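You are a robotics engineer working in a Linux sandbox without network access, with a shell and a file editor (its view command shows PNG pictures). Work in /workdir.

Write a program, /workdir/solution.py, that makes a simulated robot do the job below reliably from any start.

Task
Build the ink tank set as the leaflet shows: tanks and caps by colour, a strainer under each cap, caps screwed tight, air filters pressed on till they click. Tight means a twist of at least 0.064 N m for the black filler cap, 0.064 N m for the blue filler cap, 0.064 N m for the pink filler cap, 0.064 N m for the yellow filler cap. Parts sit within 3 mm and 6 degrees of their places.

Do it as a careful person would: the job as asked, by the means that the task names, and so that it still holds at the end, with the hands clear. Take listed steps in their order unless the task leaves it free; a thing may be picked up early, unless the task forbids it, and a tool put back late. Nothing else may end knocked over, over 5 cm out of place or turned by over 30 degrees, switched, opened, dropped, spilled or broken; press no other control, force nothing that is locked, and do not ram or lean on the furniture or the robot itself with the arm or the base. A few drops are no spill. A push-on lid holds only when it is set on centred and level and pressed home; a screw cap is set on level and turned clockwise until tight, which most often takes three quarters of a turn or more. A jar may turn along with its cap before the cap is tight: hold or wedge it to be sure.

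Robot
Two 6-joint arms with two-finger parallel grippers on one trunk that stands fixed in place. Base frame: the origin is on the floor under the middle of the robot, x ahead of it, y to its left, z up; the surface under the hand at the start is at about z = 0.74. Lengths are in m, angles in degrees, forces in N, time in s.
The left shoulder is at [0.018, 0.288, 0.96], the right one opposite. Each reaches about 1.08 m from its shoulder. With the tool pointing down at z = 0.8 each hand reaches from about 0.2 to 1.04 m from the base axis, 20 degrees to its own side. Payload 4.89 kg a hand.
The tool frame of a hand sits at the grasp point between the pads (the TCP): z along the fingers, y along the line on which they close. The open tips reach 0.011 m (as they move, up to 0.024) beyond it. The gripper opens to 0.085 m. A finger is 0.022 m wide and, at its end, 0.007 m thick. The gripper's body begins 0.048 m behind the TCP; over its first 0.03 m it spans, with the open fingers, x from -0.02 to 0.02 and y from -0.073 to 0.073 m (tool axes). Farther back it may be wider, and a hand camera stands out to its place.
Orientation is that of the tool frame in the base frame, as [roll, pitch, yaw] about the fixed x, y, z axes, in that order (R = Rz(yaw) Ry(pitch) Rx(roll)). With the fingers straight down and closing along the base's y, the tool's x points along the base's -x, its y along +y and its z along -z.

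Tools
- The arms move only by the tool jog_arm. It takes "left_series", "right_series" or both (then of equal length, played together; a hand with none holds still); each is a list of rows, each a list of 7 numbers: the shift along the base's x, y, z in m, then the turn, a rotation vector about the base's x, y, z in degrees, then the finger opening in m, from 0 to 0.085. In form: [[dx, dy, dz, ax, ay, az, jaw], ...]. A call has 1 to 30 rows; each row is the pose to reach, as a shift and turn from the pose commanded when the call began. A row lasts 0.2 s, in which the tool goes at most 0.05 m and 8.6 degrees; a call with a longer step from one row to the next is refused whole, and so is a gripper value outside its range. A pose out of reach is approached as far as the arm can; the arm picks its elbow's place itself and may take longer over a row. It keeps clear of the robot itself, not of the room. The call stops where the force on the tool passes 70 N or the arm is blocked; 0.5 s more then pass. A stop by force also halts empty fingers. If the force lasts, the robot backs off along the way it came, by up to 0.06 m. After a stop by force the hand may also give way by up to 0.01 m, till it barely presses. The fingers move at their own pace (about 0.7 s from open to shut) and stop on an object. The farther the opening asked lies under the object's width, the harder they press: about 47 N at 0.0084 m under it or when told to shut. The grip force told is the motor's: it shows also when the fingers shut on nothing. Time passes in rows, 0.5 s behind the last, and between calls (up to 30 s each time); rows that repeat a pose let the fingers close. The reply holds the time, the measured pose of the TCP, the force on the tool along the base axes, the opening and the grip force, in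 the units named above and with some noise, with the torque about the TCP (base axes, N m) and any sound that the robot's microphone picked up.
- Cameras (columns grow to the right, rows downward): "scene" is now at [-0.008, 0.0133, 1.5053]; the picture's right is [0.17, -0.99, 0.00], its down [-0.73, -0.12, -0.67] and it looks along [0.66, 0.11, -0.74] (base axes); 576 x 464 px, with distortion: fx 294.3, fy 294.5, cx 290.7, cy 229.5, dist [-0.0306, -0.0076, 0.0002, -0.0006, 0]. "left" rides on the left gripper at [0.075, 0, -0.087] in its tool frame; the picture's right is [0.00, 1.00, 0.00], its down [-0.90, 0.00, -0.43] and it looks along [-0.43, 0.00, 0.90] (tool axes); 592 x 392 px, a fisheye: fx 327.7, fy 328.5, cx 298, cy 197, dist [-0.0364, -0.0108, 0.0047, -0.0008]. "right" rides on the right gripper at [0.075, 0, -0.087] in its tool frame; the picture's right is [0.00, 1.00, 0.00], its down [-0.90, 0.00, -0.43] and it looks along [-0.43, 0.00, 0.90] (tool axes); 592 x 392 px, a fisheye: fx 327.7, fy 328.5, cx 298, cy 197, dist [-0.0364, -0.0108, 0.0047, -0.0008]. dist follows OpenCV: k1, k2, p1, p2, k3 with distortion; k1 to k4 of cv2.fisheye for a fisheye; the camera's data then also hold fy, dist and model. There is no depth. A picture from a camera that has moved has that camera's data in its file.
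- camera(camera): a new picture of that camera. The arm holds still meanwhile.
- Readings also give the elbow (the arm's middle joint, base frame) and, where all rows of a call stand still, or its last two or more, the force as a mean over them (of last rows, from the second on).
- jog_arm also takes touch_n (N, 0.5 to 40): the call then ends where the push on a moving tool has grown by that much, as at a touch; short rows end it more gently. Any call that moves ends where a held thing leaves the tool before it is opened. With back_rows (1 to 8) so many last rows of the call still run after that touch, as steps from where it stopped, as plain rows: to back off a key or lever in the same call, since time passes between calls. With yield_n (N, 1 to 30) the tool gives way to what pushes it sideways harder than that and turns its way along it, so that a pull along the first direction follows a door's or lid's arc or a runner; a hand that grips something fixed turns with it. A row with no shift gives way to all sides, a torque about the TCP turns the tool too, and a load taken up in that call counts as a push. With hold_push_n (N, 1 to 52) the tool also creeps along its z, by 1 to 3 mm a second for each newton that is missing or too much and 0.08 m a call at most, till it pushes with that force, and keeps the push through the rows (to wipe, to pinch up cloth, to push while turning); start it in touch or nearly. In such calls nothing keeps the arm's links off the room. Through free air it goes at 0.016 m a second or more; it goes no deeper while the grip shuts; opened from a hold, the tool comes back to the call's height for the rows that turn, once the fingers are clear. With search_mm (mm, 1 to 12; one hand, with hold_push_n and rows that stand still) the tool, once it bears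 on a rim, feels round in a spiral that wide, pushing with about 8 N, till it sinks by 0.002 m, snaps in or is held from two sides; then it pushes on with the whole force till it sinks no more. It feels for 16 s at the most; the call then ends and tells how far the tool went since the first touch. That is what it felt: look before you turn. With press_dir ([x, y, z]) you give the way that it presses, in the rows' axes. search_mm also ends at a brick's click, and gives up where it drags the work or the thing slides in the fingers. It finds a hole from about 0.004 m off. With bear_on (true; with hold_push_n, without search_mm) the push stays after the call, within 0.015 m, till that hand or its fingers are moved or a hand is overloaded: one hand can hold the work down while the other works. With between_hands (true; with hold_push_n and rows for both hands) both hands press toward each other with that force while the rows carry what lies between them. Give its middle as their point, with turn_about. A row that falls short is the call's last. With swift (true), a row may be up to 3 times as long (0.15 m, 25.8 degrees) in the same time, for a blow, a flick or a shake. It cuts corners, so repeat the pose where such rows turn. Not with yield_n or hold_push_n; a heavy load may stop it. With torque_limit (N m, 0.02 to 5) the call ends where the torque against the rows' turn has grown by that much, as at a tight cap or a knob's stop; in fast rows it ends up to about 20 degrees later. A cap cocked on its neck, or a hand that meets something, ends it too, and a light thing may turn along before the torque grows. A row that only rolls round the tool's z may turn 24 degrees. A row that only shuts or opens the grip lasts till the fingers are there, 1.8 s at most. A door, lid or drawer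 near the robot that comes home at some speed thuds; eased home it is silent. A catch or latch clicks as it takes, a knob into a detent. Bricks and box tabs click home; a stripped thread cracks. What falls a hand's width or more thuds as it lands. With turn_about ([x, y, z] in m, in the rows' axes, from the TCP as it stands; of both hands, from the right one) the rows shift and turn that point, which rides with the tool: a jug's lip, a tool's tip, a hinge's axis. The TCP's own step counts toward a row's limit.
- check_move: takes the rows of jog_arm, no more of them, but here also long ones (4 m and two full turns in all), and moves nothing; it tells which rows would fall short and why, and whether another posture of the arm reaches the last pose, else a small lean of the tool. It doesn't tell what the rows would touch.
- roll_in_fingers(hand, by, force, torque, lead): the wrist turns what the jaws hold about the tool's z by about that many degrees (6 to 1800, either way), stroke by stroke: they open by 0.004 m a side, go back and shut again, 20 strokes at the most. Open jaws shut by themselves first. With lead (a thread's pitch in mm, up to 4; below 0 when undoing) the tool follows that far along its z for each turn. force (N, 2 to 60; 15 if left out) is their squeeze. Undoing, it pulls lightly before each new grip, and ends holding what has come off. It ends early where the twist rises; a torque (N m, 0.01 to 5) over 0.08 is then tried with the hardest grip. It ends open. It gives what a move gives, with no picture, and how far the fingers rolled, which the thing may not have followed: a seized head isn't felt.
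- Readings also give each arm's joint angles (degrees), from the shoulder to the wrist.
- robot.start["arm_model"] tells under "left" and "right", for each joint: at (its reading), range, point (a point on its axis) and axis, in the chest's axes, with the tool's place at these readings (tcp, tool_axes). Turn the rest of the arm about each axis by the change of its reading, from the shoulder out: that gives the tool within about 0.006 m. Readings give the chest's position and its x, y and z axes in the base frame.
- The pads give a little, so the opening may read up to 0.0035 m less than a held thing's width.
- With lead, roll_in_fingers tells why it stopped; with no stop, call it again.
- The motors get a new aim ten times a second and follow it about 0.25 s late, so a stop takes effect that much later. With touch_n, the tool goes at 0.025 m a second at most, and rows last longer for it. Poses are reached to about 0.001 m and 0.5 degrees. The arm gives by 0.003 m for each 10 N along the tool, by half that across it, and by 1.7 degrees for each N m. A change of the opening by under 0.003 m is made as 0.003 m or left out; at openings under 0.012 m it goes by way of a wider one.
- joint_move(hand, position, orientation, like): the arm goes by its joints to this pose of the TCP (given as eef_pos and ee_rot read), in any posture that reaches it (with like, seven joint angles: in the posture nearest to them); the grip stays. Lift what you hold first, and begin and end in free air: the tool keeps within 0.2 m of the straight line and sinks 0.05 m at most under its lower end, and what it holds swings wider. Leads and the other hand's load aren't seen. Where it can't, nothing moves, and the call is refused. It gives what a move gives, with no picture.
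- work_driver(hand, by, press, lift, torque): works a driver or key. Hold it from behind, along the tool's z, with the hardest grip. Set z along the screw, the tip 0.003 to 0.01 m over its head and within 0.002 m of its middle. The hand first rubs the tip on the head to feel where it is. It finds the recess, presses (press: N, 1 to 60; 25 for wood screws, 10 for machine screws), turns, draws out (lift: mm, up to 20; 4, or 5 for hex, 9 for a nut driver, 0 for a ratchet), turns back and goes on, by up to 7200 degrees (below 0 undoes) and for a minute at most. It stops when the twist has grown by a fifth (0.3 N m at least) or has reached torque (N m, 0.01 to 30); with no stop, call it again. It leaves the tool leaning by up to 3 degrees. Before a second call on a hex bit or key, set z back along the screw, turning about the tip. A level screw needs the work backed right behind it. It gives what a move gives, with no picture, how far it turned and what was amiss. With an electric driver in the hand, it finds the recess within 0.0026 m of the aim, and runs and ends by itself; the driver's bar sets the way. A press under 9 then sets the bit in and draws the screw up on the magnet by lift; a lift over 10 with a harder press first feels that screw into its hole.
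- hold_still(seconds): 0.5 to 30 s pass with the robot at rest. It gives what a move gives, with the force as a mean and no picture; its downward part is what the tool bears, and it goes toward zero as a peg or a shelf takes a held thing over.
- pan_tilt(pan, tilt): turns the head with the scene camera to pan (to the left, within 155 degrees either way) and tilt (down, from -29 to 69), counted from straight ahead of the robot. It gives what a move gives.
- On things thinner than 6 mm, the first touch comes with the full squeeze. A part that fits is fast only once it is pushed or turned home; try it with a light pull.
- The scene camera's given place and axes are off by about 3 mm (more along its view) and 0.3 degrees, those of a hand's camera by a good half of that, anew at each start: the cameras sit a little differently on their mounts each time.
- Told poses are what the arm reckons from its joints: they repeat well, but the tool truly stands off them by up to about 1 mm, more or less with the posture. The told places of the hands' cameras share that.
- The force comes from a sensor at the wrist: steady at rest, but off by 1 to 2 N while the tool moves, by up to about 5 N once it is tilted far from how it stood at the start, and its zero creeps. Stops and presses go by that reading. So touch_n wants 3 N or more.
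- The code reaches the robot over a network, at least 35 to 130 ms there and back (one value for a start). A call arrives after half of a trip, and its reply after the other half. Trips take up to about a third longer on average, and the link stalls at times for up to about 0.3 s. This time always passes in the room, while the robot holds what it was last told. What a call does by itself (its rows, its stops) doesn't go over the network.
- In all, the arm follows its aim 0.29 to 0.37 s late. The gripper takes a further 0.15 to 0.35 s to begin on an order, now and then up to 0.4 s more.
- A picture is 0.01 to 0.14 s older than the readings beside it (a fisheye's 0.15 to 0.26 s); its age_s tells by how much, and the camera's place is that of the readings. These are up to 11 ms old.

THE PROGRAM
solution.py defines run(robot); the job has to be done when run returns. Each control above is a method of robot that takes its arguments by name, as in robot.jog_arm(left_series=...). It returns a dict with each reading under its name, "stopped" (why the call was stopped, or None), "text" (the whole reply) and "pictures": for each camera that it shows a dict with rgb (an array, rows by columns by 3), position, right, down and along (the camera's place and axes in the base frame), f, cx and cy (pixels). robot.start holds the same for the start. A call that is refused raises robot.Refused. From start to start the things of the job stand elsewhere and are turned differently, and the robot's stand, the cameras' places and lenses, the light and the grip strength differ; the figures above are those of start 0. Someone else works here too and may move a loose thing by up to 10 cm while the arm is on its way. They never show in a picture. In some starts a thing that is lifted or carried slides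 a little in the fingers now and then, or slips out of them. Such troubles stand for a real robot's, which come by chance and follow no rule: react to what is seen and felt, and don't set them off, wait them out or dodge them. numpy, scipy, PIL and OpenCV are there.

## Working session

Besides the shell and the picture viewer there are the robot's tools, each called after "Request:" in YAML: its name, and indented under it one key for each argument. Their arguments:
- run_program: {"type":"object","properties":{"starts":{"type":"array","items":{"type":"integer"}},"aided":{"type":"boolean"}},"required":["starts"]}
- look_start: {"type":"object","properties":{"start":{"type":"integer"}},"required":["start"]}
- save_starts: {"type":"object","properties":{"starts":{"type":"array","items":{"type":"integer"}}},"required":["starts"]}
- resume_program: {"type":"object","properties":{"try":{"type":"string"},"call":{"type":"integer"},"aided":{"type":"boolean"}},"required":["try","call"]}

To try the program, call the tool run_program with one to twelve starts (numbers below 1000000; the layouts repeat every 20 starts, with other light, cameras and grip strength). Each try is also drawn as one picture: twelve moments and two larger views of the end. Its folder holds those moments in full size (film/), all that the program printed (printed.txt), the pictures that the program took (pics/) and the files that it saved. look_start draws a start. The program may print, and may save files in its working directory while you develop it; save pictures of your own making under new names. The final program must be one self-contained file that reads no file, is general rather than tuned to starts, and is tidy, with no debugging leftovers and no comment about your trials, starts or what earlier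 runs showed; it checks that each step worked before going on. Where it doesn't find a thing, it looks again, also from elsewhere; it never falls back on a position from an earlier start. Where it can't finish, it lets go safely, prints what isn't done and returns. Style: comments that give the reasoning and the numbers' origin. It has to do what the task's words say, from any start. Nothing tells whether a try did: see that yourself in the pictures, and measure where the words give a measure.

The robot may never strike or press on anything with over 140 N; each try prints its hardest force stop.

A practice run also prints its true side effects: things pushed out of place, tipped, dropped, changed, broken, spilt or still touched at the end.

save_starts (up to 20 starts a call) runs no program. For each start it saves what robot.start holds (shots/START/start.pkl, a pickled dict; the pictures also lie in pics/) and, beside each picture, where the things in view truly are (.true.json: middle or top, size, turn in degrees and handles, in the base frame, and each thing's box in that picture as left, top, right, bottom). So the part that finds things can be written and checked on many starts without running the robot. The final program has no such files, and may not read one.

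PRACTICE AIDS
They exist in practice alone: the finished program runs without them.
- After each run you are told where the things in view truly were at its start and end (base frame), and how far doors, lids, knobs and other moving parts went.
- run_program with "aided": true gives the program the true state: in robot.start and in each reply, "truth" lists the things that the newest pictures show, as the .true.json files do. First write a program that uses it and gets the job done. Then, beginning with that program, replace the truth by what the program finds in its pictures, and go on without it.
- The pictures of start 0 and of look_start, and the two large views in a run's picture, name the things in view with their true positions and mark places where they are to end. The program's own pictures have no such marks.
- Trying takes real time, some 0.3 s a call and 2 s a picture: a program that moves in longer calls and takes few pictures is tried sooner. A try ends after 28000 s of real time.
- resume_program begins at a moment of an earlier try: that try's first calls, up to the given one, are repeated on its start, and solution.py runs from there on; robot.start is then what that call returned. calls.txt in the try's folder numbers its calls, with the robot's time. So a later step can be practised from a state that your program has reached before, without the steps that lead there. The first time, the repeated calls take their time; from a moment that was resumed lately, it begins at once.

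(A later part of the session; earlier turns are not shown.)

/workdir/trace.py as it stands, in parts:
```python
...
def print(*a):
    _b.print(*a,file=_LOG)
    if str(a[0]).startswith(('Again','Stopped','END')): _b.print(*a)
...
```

```bash
cd /workdir && sed -n 1450,2013p solution.py
```

```text
            if best < 0.63:
                best = max(best + 0.15, 0.6)
                for slide in slides(hand.load.way.bite * MM):
                    pose = self.fit_in_fingers(hand, view, slide @ self.reference).pose
                    share = edge_share(view, shape, pose, others)
                    if share > best:
                        best, now = share + 0.05, pose
                slide = inv(hand.pose) @ now @ inv(self.reference)
                hand.held, self.reference = slide @ hand.held, slide @ self.reference
            view.cover.append((shape, hand.pose @ hand.held))
        return view

    def fit_in_fingers(self, hand, view, held, freedom=IN_FINGERS):
        across = abs(held[1, 1]) > 0.7      # whether the jaws close along the part's y or its x
        freedom = np.array(freedom)[[0, 1, 2, 3, 4, 5] if across else [1, 0, 2, 4, 3, 5]]
        return Fit([view], hand.load.shape, hand.pose @ held, freedom, (12, 8, 5, 3, 2, 2),
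                   self.bench.others(hand.load))

    def survey(self, afresh=False):
        """Picture the whole table, from other places than last time, and seek all that is missing;
        `afresh`, all that is loose too."""
        left, right, bench, views = self.left, self.right, self.bench, []
        aside, tilt = next(self.variations)
        for hand, y, (x, z, pitch) in ((right, -0.25, NEAR), (right, -0.28, FAR), (right, -0.08, FAR),
                                       (left, 0.55, NEAR), (left, 0.55, FAR), (left, 0.34, FAR),
                                       (left, 0.12, FAR), (left, 0.12, NEAR)):
            if not hand.load:
                hand.jaw = OPEN
            self.travel(hand, aloft(hand, tool_at([x, y + aside, z], 0, pitch + tilt)))
            views.append(self.look(hand))
            if len(views) == 1 and bench.leaflet.pose is None:      # both arms are out of its way
                picture = self.robot.camera(camera="scene")["pictures"]["scene"]
                views.append(View(picture, told_pose(picture)))
        if afresh:
            for part in bench.known(bench.leaflet, bench.stand, *bench.fitted()):
                bench.put(part, None)
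        bench.locate(views)
        if afresh:
            bench.locate(views, fallen=True)

    def find(self, part):
        """Look for a part round its trace from three sides, and then all over the table."""
        if part.trace is not None:
            hand = next((hand for hand in self.hands if hand.load),
                        self.left if part.trace[1] > -0.05 else self.right)
            views = []
            for swing in (0, 70, -70):
                if not hand.load:
                    hand.jaw = OPEN
                self.travel(hand, viewpoint(hand, part.trace, swing))
                views.append(self.look(hand))
                self.bench.locate(views, fallen=True, only=part)
                if part.pose is not None:
                    return
        self.survey(afresh=True)
        if part.pose is None:
            raise Setback(f"the {part.name} can't be found")

    def sight(self, part, view):
        """Correct a part's pose by a close picture. It must be within 12 mm of where it was."""
        before = part.pose
        if not self.bench.confirm(part, view):
            self.bench.put(part, None)
            self.bench.locate([view], fallen=True, only=part)
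        if part.pose is None or not alike(part, before, part.pose):
            raise Setback(f"the {part.name} isn't where it was")

    def calibrate(self, hand):
        """Find how the camera sits on its mount. Rolling the wrist over the holder moves no other
        joint, so whatever the three pictures disagree on comes from the mount."""
        bench, holder = self.bench, self.bench.holder
        centre = aloft(hand, tool_at(holder.trace))
        self.travel(hand, tool_at(centre[:3, 3], hand.heading(centre) - 100))
        views = [hand.look()]
        for _ in range(2):
            hand.spin(-100)
            hand.go(hand.aim, rest=1)
            views.append(hand.look())
        fit = Fit(views, bench.whole_set().shape, holder.pose, (6, 6, 0.5, 0.1, 0.1, 3), WIDE,
                  bench.others(holder, *bench.fitted()), mount_freedom=(2, 2, 2.5, 0.2, 0.2, 0.2))
        if fit.score < 0.55:
            bench.put(holder, None)
            raise Setback("the holder isn't where it was")
        hand.mount, hand.calibrated = hand.mount @ fit.mount, True
        bench.put(holder, fit.pose)

    def pick(self, part, grip):
        """Look at the part from just above, take it, and note how it sits in the fingers."""
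        hand, bench = grip.hand, self.bench
        hand.jaw = open_for(grip.width)
        part.misses += 1
        if part is bench.plate:     # its ends show only from higher up
            self.travel(hand, aloft(hand, part.pose @ grip.tool))
            self.sight(part, hand.look())
        self.travel(hand, over(part, part.pose @ grip.tool, grip.width))
        before = part.pose
        self.sight(part, hand.look())
        if part.is_round:           # its turn about its own axis can't be seen
            part.pose = part.pose @ turn(z=yaw_of(inv(part.pose) @ before))
        tool = part.pose @ grip.tool
        if room_for(bench, hand, tool, grip.width, part) < ROOM - 1 * MM:
            raise Setback(f"the {part.name} needs another grip")
        hand.go(over(part, tool, grip.width))
        hand.go(tool, pace=0.004, touch_n=5)
        hand.set_jaw(grip.width - part.way.squeeze * MM)
        if not hand.grips_something or abs(hand.reading("gripper_width") - grip.width) > 3.5 * MM:
            raise Setback(f"the fingers didn't close on the {part.name}")
        part.misses, self.taken_with = 0, tool
        hand.sounds.clear()
        if part.is_round and part.upright:
            part.pose = part.pose @ turn(z=tool_yaw(grip.tool))
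        hand.load, hand.held, bench.carried = part, inv(hand.pose) @ part.pose, part
        hand.held[1, 3] -= carry(hand.held, UP * part.way.grip * MM)[1]     # the jaws centre it
        # The picture gives the line of sight to it, and its support the place on that line.
        view = hand.look()
        fit = self.fit_in_fingers(hand, view, hand.held, AS_SEEN)
        self.reference = hand.held
        if fit.score > 0.4:
            middle = part.corners.mean(0)
            spot = view.on_level([view.pixels(carry(fit.pose, middle))], carry(part.pose, middle)[2])
            self.reference = inv(hand.pose) @ fit.pose
            hand.held = shift(*carry(inv(hand.pose), spot[0]) - carry(hand.held, middle)) @ hand.held
            if not part.is_round:
                hand.held = hand.held @ turn(*fit.step[3:] * np.abs(part.pose[2, :3]))
        bench.put(part, None)
        hand.go(raised(tool, 20 * MM), pace=0.012)

    def let_go(self, hand):
        if hand.load:
            self.bench.put(hand.load, hand.pose @ hand.held)
        hand.load = self.bench.carried = None
        hand.ease()
        hand.set_jaw(open_for(hand.reading("gripper_width")))

    def rise(self, hand):
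        hand.go(aloft(hand, hand.aim), pace=0.025)

    def takings(self, part, least=ROOM):
        """The grips that will do for the errand, best first: from straight above, across the
        middle of the part's y, and with room for the hand at the goal as well."""
        bench, (hand, goal) = self.bench, self.errand
        return ranked_grips(bench, part, [
            grip for grip in grips_on(part, hand, [0]) if part.upright and (
                part.is_round or abs(grip.tool[1, 1]) > 0.9 and abs(grip.tool[0, 3]) < 10 * MM
                and room_for(bench, hand, raised(goal @ grip.tool, 0.02), grip.width,
                             part, bench.holder, *bench.fitted()) > ROOM)], least)

    def rightings(self, part, least=ROOM):
        """The grips with which either hand can take the part and stand it up, best first. A fallen
        part is gripped aslant, so that the hand's swing to the other side rights it."""
        pitches = (0, -20, 20, -35, 35) if part.upright else SLANTS
        return ranked_grips(self.bench, part, [
            grip for hand in self.hands for grip in grips_on(part, hand, pitches)
            if may_lean(grip.tool)], least)

    def usable_at(self, part, pose):
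        """Whether the next grip would have room to spare if the part lay there."""
        before, part.pose = part.pose, pose
        grips = (self.takings if part.upright else self.rightings)(part, 4 * MM)
        part.pose = before
        return bool(grips)

    def places_for(self, part, grip, upright, slack=0, usable=True):
        """Free poses on the table in which the grip can leave the part, upright or on its side."""
        bench, hand, rests = self.bench, grip.hand, [np.eye(4)]
        if not upright and part.is_round:
            rests = [lying(norm(part.corners[:, :2]).max() / MM, 0, 90, 0)
                     @ turn(z=spin - tool_yaw(grip.tool)) for spin in (0, 180)]
        elif not upright:
            rests = [rest for rest in part.rests if lean_of(rest) > 45]
        for rest in rests:
            tool = rest @ grip.tool
            if not may_lean(tool, slack) or abs(tool[2, 1]) > 0.2:
                continue
            for spot in free_spots(bench, part, self.errand[0]):
                for swing in (0, 90, -90, 45, -45, 135, -135):
                    yaw = hand.heading(tool_at([*spot, CLEAR])) + swing - tool_yaw(tool)
                    pose = standing(spot, yaw) @ rest
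                    if room_for(bench, hand, pose @ grip.tool, grip.width, part) > 4 * MM \
                            and bench.gaps(carry(pose, part.corners), part).min() > 15 * MM \
                            and (not usable or self.usable_at(part, pose)):
                        yield pose
                        break

    def is_bare(self, hand, spot, tool):
        """Whether a picture shows only table round the spot where the tool is to leave its load.
        The hand looks from upright and aside, since a leaning hand hides that spot."""
        part, point = hand.load, [*spot[:2], tool[2, 3] + 55 * MM]
        above = tool_at(point, hand.heading(tool_at(point)) + hand.roll(tool))
        aside = shift(*np.add(part.way.aside, (-20, 0)) * MM)
        hand.go(*route(self.bench, hand, above @ aside), rest=2)
        view = self.look(hand)
        disc = np.concatenate([circle_points(np.array([*spot[:2], TABLE]), radius)[0]
                               for radius in np.arange(5 * MM, part.radius + 15 * MM, 5 * MM)])
        fringe = circle_points(np.zeros(3), 6 * MM)[0][::5]
        disc = disc[np.all([view.shows(disc + step, self.bench.others()) for step in fringe], 0)]
        return not len(disc) or view.sample(view.colours["table"], view.pixels(disc)).mean() > 0.9

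    def set_down(self, hand):
        """Leave the load on a spot that is seen to be bare, or else where it was taken."""
        part, blocked = hand.load, []
        grip = Grip(hand, inv(hand.held), hand.reading("gripper_width"))
        for pose in itertools.chain(*[self.places_for(part, grip, upright, 4, usable)
                                      for usable in (True, False) for upright in (True, False)]):
            if all(norm(pose[:3, 3] - spot) > 0.06 for spot in blocked):
                if self.is_bare(hand, pose[:3, 3], pose @ grip.tool):
                    tool = pose @ inv(hand.held)
                    break
                blocked.append(pose[:3, 3])
        else:
            pose, tool = None, self.taken_with
        self.travel(hand, raised(tool, 18 * MM))
        hand.move(raised(tool, -12 * MM), pace=0.0012, touch_n=4)
        self.let_go(hand)
        self.bench.put(part, pose)
        self.rise(hand)

    def grip_to_move(self, part):
        """A grip with which the part can be stood on a free spot. One that can't be righted where
        it lies, or is upside down, is laid on such a spot first."""
        for upright in (True, False):
            grips = self.rightings(part) if upright else ranked_grips(self.bench, part, [
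                grip for hand in self.hands for grip in grips_on(part, hand, SLANTS)])
            for grip in grips:
                if next(self.places_for(part, grip, upright), None) is not None:
                    return grip
        return None

    def relocate(self, part):
        """Bring a part that is out of reach, hemmed in or fallen to where it can be taken well. If
        no grip gets at it, take away a loose part that is near (4 to 6 cm), or else push it clear."""
        hull = carry(part.pose, part.hull)
        gaps = {other: other.gaps(hull).min() for other in self.bench.known(part)
                if other.way and other.seat is None}
        near = [other for other in gaps if gaps[other] < 0.033 + part.radius / 4]
        for moved in [part] + sorted(near, key=gaps.get):
            grip = self.grip_to_move(moved)
            if grip:
                self.pick(moved, grip)
                self.set_down(grip.hand)
                return
        self.push_clear(part)

    def push_clear(self, part):
        """Push a part into the open with the shut fingers. The thin plate, or a part with no room
        behind it, is dragged by its top instead. It has to be found anew afterwards."""
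        bench, bottom, part.misses = self.bench, part.heights.min(), 0
        modes = (True,) if part is bench.plate else (False, True)
        plans = ((on_top, way, hand, pusher_for(bench, part, hand, way, on_top))
                 for on_top, way, hand in itertools.product(modes, pushes(bench, part), self.hands))
        plan = next((plan for plan in plans if plan[-1] is not None), None)
        bench.put(part, None)
        if plan is None:
            raise Setback(f"no hand can get at the {part.name}")
        on_top, way, hand, tool = plan
        hand.jaw = 0.0
        if on_top:
            self.travel(hand, raised(tool, 12 * MM))
            hand.move(raised(tool, bottom - lowest_tip(tool, 0)), pace=0.0012, touch_n=4)
            hand.move(shift(*way) @ hand.aim, pace=0.004, hold_push_n=5)
        else:
            self.travel(hand, tool)
            hand.move(shift(*way) @ tool, pace=0.004, touch_n=6)
        part.trace = part.trace + hand.pose[:3, 3] - tool[:3, 3]
        hand.go(shift(*unit(UP - unit(way)) * 6 * MM) @ hand.aim)
        self.rise(hand)


# ---------------------------------------------------------------- the job

TRIES = 12          # for each part
THREAD = 3 * MM     # a cap sinks by this much a turn, and runs down in two turns
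SNUG = 0.09         # N m: the 0.064 asked for, and more than the sensor's noise on top
TIGHT = 0.14        # N m: the twist aimed at; the pads slip on a cap at about 0.24


def pecks():
    """Offsets on a triangular grid of unit step, the nearest first."""
    grid = [np.array([i + j / 2, j * np.sqrt(3) / 2]) for i in range(-3, 4) for j in range(-3, 4)]
    return sorted((p for p in grid if norm(p) < 2.1), key=lambda p: round(norm(p), 3))


class Job(Handler):
    """Builds the set in the leaflet's order."""

    def steps(self):
        """For each step: the parts that would do, and the bay (None for the plate)."""
        bench = self.bench
        yield from (([tank], bay) for bay, tank in enumerate(bench.tanks))
        yield [bench.plate], None
        yield from ((bench.strainers, bay) for bay in range(4))
        yield from (([cap], bay) for bay, cap in enumerate(bench.caps))
        yield from ((bench.filters, bay) for bay in range(4))

    def build(self):
        steps = list(self.steps())
        try:
            self.persist(self.survey)
            while steps:
                self.install(*steps[0])
                steps.pop(0)
        except Setback as setback:
            print("Stopped:", setback)
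            for parts, bay in steps:
                print("Not done:", parts[0].name, "" if bay is None else f"in the {INKS[bay]} bay")
        self.withdraw()

    def persist(self, action):
        """Repeat an action until it works, freeing the hands after each setback."""
        for attempt in range(TRIES):
            try:
                if attempt:
                    self.free_hands()
                return action()
            except (Setback, self.robot.Refused) as setback:
                reason = str(setback)
                print("Again, since", reason)
        raise Setback(reason)

    def free_hands(self):
        """Set down what is still held and rise. What has slipped out has to be found anew."""
        for hand in self.hands:
            part = hand.load
            if part and hand.grips_something:
                self.set_down(hand)
            elif part or aloft(hand, hand.aim)[2, 3] > hand.aim[2, 3] + 2 * MM:
                self.let_go(hand)
                if part:
                    self.bench.put(part, None)
                self.rise(hand)

    def withdraw(self):
        try:
            self.persist(self.free_hands)
        except Setback as setback:
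            print("Not done: letting go, since", setback)
        for hand in self.hands:
            hand.move(*route(self.bench, hand, hand.home))

    def install(self, parts, bay):
        """Fit one of the parts. What a try has achieved is kept for the next."""
        bench = self.bench
        parts = [part for part in parts if part.seat is None]
        seat = shift((0 if bay is None else BAYS[bay]) * MM, *np.array(parts[0].way.seat) * MM)
        finish = {"plate": self.settle, "cap": self.screw, "filter": self.click}.get(parts[0].kind)

        def attempt():
            if bench.holder.pose is None:
                self.find(bench.holder)
            spot = carry(bench.holder.pose, seat[:3, 3])
            hand = self.hand_for(spot)
            if not hand.calibrated:
                self.calibrate(hand)
            # A part that was lost over its place may have dropped into it.
            placed = [part for part in parts if part.seat is not None] + [
                part for part in parts if part.pose is None and part.trace is not None
                and norm((part.trace - spot)[:2]) < 0.03]
            if placed and self.inspect(hand, placed[0], seat):
                part = placed[0]
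            else:
                part = self.fetch(hand, parts, seat)
                self.insert(hand, part, seat, bay)
            if finish:
                finish(hand, part)
            if not self.inspect(hand, part, seat):
                raise Setback(f"the {part.name} isn't seen in its place")

        self.persist(attempt)

    def hand_for(self, spot):
        for hand in self.hands:
            if hand.stretch(tool_at([*spot[:2], CLEAR + 0.02])) < 0 and spot[1] * hand.side > -0.25:
                return hand
        raise Setback("the holder is out of reach")

    def fetch(self, hand, parts, seat):
        """Take whichever of the parts is easiest. Where three tries in a row have failed, it lies
        badly, and is pushed elsewhere."""
        self.errand = hand, self.bench.holder.pose @ seat
        for _ in range(6):
            known = [part for part in parts if part.pose is not None]
            known.sort(key=lambda part: (part.misses, not part.upright, norm(part.trace - hand.base)))
            if not known:
                self.find(parts[0])
            elif known[0].misses > 2:
                self.push_clear(known[0])
            else:
                for part in known:
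                    for grip in self.takings(part)[:1]:
                        self.pick(part, grip)
                        return part
                self.relocate(known[0])
        raise Setback(f"the {parts[0].name} can't be brought into reach")

    def along_row(self, hand, point):
        """The tool pose at a point of the holder's frame with the jaws closing along the row,
        if possible with the camera at the front, away from the leaflet."""
        tools = [self.bench.holder.pose @ tool_at(point, yaw) for yaw in (90, -90)]
        return max(tools, key=lambda tool: (abs(hand.roll(tool)) < 120) - abs(hand.roll(tool)) / 1e3)

    def view_set(self, hand, tool_of, aside):
        """Look at the set from beside `tool_of()`, and follow it if it has been moved."""
        holder = self.bench.holder
        for _ in range(3):
            self.travel(hand, aloft(hand, tool_of() @ shift(*np.array(aside) * MM)))
            view = self.look(hand)
            try:
                self.sight(holder, view)
                return view
            except Setback:
                if holder.pose is None:
                    self.find(holder)
        raise Setback("the holder can't be made out")

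    def insert(self, hand, part, seat, bay):
        """Lower the held part into its place. If it lands on the rim it is lifted and tried a
        little to the side: sliding it would drag the tank, which is loose in its bay."""
        bench, way = self.bench, part.way
        spin = np.eye(4)
        if part.is_round:
            spin = turn(z=tool_yaw(self.along_row(hand, seat[:3, 3])) - yaw_of(bench.holder.pose))

        def goal():
            return raised(bench.holder.pose @ seat @ spin, way.rest * MM) @ inv(hand.held)

        view = self.view_set(hand, goal, way.aside)
        if part.is_round:
            tank = bench.tanks[bay]
            fit = Fit([view], socket(part, tank), tank.pose, (2, 2, 0.01, 0, 0, 0), (5, 3, 2, 2),
                      bench.others(tank, *bench.strainers))
            if fit.score > 0.5 and fit.count > 8:
                seat = shift(*fit.step[:2] * MM) @ seat
        if tool_lean(goal()) > 8:
            raise Setback(f"the {part.name} has turned in the fingers")
        self.travel(hand, raised(goal(), (way.entry + 4) * MM))
        offsets = pecks()
        for count in range(len(offsets)):
            target = shift(*offsets.pop(0) * way.play * MM) @ goal()
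            if count:
                start = raised(target, (way.entry + 3) * MM)
                hand.go(at_height(hand.aim, start[2, 3]), start, pace=0.01, rest=1)
            hand.move(raised(target, -5 * MM), pace=0.0012, touch_n=4)
            if not hand.grips_something:
                raise Setback(f"the {part.name} slipped out of the fingers")
            if hand.pose[2, 3] > goal()[2, 3] + way.slack * MM:
                before = goal()
                self.look(hand)         # a part that has slid in the fingers stops the hand higher
                if norm(goal()[:3, 3] - before[:3, 3]) > 1 * MM:
                    offsets = pecks()
            if hand.pose[2, 3] <= goal()[2, 3] + way.slack * MM:
                break
        else:
            raise Setback(f"the {part.name} doesn't go in")
        if part.is_round:
            seat = shift(*carry(inv(bench.holder.pose) @ hand.pose, hand.held[:3, 3])[:2], seat[2, 3])
        part.seat = seat
        self.let_go(hand)
        bench.put(bench.holder, bench.holder.pose)
        if part.kind != "cap":
            self.rise(hand)

    def inspect(self, hand, part, seat):
        """Whether the part is seen in its place, with most of its colour and of its outline.
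        If not, it has to be found and fitted anew."""
        bench = self.bench
        seat = seat if part.seat is None else part.seat
        view = self.view_set(hand, lambda: self.along_row(hand, seat[:3, 3]), (-20, 0))
        shape, others = part.shape[:1] if part.kind == "strainer" else part.shape, bench.others(part)
        fit = Fit([view], shape, bench.holder.pose @ seat, (2, 2, 2, 1, 1, 0 if part.is_round else 1),
                  others=others)
        seen = norm(fit.step[:3]) < 4 + part.way.rest and 0.5 < min(
            colour_share(view, part, fit.pose, others), edge_share(view, shape, fit.pose, others))
        part.seat = seat if seen else None
        bench.put(part, bench.holder.pose @ seat if seen else None)
        return seen

    def touch(self, hand, point):
        """Touch the set with the shut finger tips. Returns the height that the TCP has when they
        are at this point of the holder's frame."""
        tool = raised(self.along_row(hand, point), tip_reach(0))
        hand.jaw = 0.0
        self.travel(hand, raised(tool, 10 * MM))
        if not hand.move(raised(tool, -7 * MM), pace=0.0012, touch_n=4):
            raise Setback("there was nothing to touch")
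        return tool[2, 3]

    def settle(self, hand, plate):
        """The tanks have play in their bays, so either end of the plate may hang on the 6 mm boss
        of an air pin. Rubbing it round in a small circle drops it home."""
        for x in (-PITCH, PITCH):
            level = self.touch(hand, np.array([x, 4, PLATE_TOP]) * MM)
            for radius in (2.5 * MM, 3.5 * MM):
                if hand.pose[2, 3] > level + 2 * MM:
                    circle = circle_points(np.zeros(3), radius)[0][::2]
                    hand.follow([shift(*step) @ hand.aim for step in circle] + [hand.aim], hold_push_n=6)
            down = hand.pose[2, 3] < level + 2 * MM
            self.rise(hand)
            if not down:
                raise Setback(f"the {plate.name} doesn't go down")

    def click(self, hand, part):
        """Push the filter on, no harder than it takes; such fits need up to 45 N."""
        def clicked():
            return any("snap" in sound for sound in hand.sounds)

        self.touch(hand, part.seat[:3, 3] + UP * FILTER_TOP * MM)
        for push in (18, 28, 38, 50):
            if not clicked():
                # The loaded arm creeps sideways, which would jam the filter on its pin: give way.
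                relief = shift(*1.5 * hand.force[:2] * GIVE[:2])
                hand.follow([relief @ hand.aim] * 5, hold_push_n=push)
        self.rise(hand)
        if not clicked():
            raise Setback("the air filter didn't click")

    def screw(self, hand, cap):
        """Turn the cap clockwise, stroke by stroke, until it is tight; briskly only while it is
        known to be far from down."""
        way, width = cap.way, cap.way.widths[0] * MM
        axis = carry(self.bench.holder.pose, cap.seat[:3, 3])
        axis[2] += THREAD + (way.grip - way.bite) * MM + tip_reach(width)
        just_set_on = norm(hand.aim[:3, 3] - axis) < 10 * MM
        hand.jaw = open_for(width)
        if not just_set_on:
            self.travel(hand, tool_at(axis, hand.heading(tool_at(axis))))
        for count in range(7):
            hand.spin(hand.roll(hand.aim) - 158)
            hand.go(tool_at(axis, tool_yaw(hand.aim)))
            zero = hand.twist
            hand.set_jaw(width - way.squeeze * MM)
            if not hand.grips_something:
                raise Setback(f"the fingers didn't close on the {cap.name}")
            tight = self.stroke(hand, zero, 18 if just_set_on and count < 2 else 9.5)
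            self.let_go(hand)
            if tight:
                break
        self.rise(hand)
        if not tight:
            raise Setback(f"the {cap.name} doesn't get tight")
        level = self.touch(hand, cap.seat[:3, 3] + UP * CAP_TOP * MM)
        down = hand.pose[2, 3] < level + 2 * MM
        self.rise(hand)
        if not down:
            raise Setback(f"the {cap.name} is stiff but not down")

    @staticmethod
    def stroke(hand, zero, step):
        """Turn as far as the wrist goes. The push keeps the cap in its thread and gives the holder
        the friction on the table not to turn along. Where the twist rises, go on in small steps
        and measure it at rest. Returns whether the cap is tight."""
        while hand.roll(hand.aim) > -110:
            stopped = hand.spin(hand.roll(hand.aim) + 115, step, hold_push_n=8, torque_limit=0.08)
            if stopped or hand.twist - zero > 0.05:
                twists = []
                while len(twists) < 10 and hand.roll(hand.aim) > -162 and hand.twist - zero < TIGHT:
                    hand.spin(4, hold_push_n=12)
                    twists.append(hand.twist - zero)
                if hand.twist - zero > TIGHT or np.mean(twists[-3:] or [0]) > SNUG:
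                    return True
        return False


def run(robot):
    Job(robot).build()
```

```bash
cd /workdir && cat src/*.py > solution.py && python3 -m py_compile solution.py && python3 - <<'EOF'
import ast, re, collections
src = open('solution.py').read()
tree = ast.parse(src)
defined = collections.OrderedDict()
for node in ast.walk(tree):
    if isinstance(node, (ast.FunctionDef, ast.ClassDef)):
        defined[node.name] = node.lineno
    elif isinstance(node, ast.Import):
        for a in node.names: defined[a.asname or a.name] = node.lineno
    elif isinstance(node, ast.ImportFrom):
        for a in node.names: defined[a.asname or a.name] = node.lineno
for node in tree.body:
    if isinstance(node, ast.Assign):
        for t in node.targets:
            for n in ast.walk(t):
                if isinstance(n, ast.Name): defined[n.id] = node.lineno
loads = collections.Counter()
for node in ast.walk(tree):
    if isinstance(node, ast.Name) and isinstance(node.ctx, ast.Load): loads[node.id] += 1
    elif isinstance(node, ast.Attribute) and isinstance(node.ctx, ast.Load): loads[node.attr] += 1
print("unused top-level/defs:", [(k, v) for k, v in defined.items() if not loads[k] and not k.startswith('__')])
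stores = {n.attr: n.lineno for n in ast.walk(tree) if isinstance(n, ast.Attribute) and isinstance(n.ctx, ast.Store)}
print("attrs never read:", [(k, v) for k, v in stores.items() if not loads[k]])
for fn in ast.walk(tree):
    if isinstance(fn, ast.FunctionDef):
        st = {n.id for n in ast.walk(fn) if isinstance(n, ast.Name) and isinstance(n.ctx, ast.Store)} | {a.arg for a in fn.args.args}
        ld = {n.id for n in ast.walk(fn) if isinstance(n, ast.Name) and isinstance(n.ctx, ast.Load)}
        un = st - ld - {'_', 'self'}
        if un: print("unused locals in", fn.name, fn.lineno, un)
EOF
grep -n -i -E "trace\.py|debug|imwrite|open\(|pickle|truth|start [0-9]|trial run|TODO|print\(" solution.py; md5sum solution.py; diff -r src src_029 && echo same-as-029
```

```text
unused top-level/defs: [('run', 2012)]
attrs never read: []
1752:            print("Stopped:", setback)
1754:                print("Not done:", parts[0].name, "" if bay is None else f"in the {INKS[bay]} bay")
1766:                print("Again, since", reason)
1785:            print("Not done: letting go, since", setback)
0a37f78811774a1a5e00590bc813302b  solution.py
same-as-029
```

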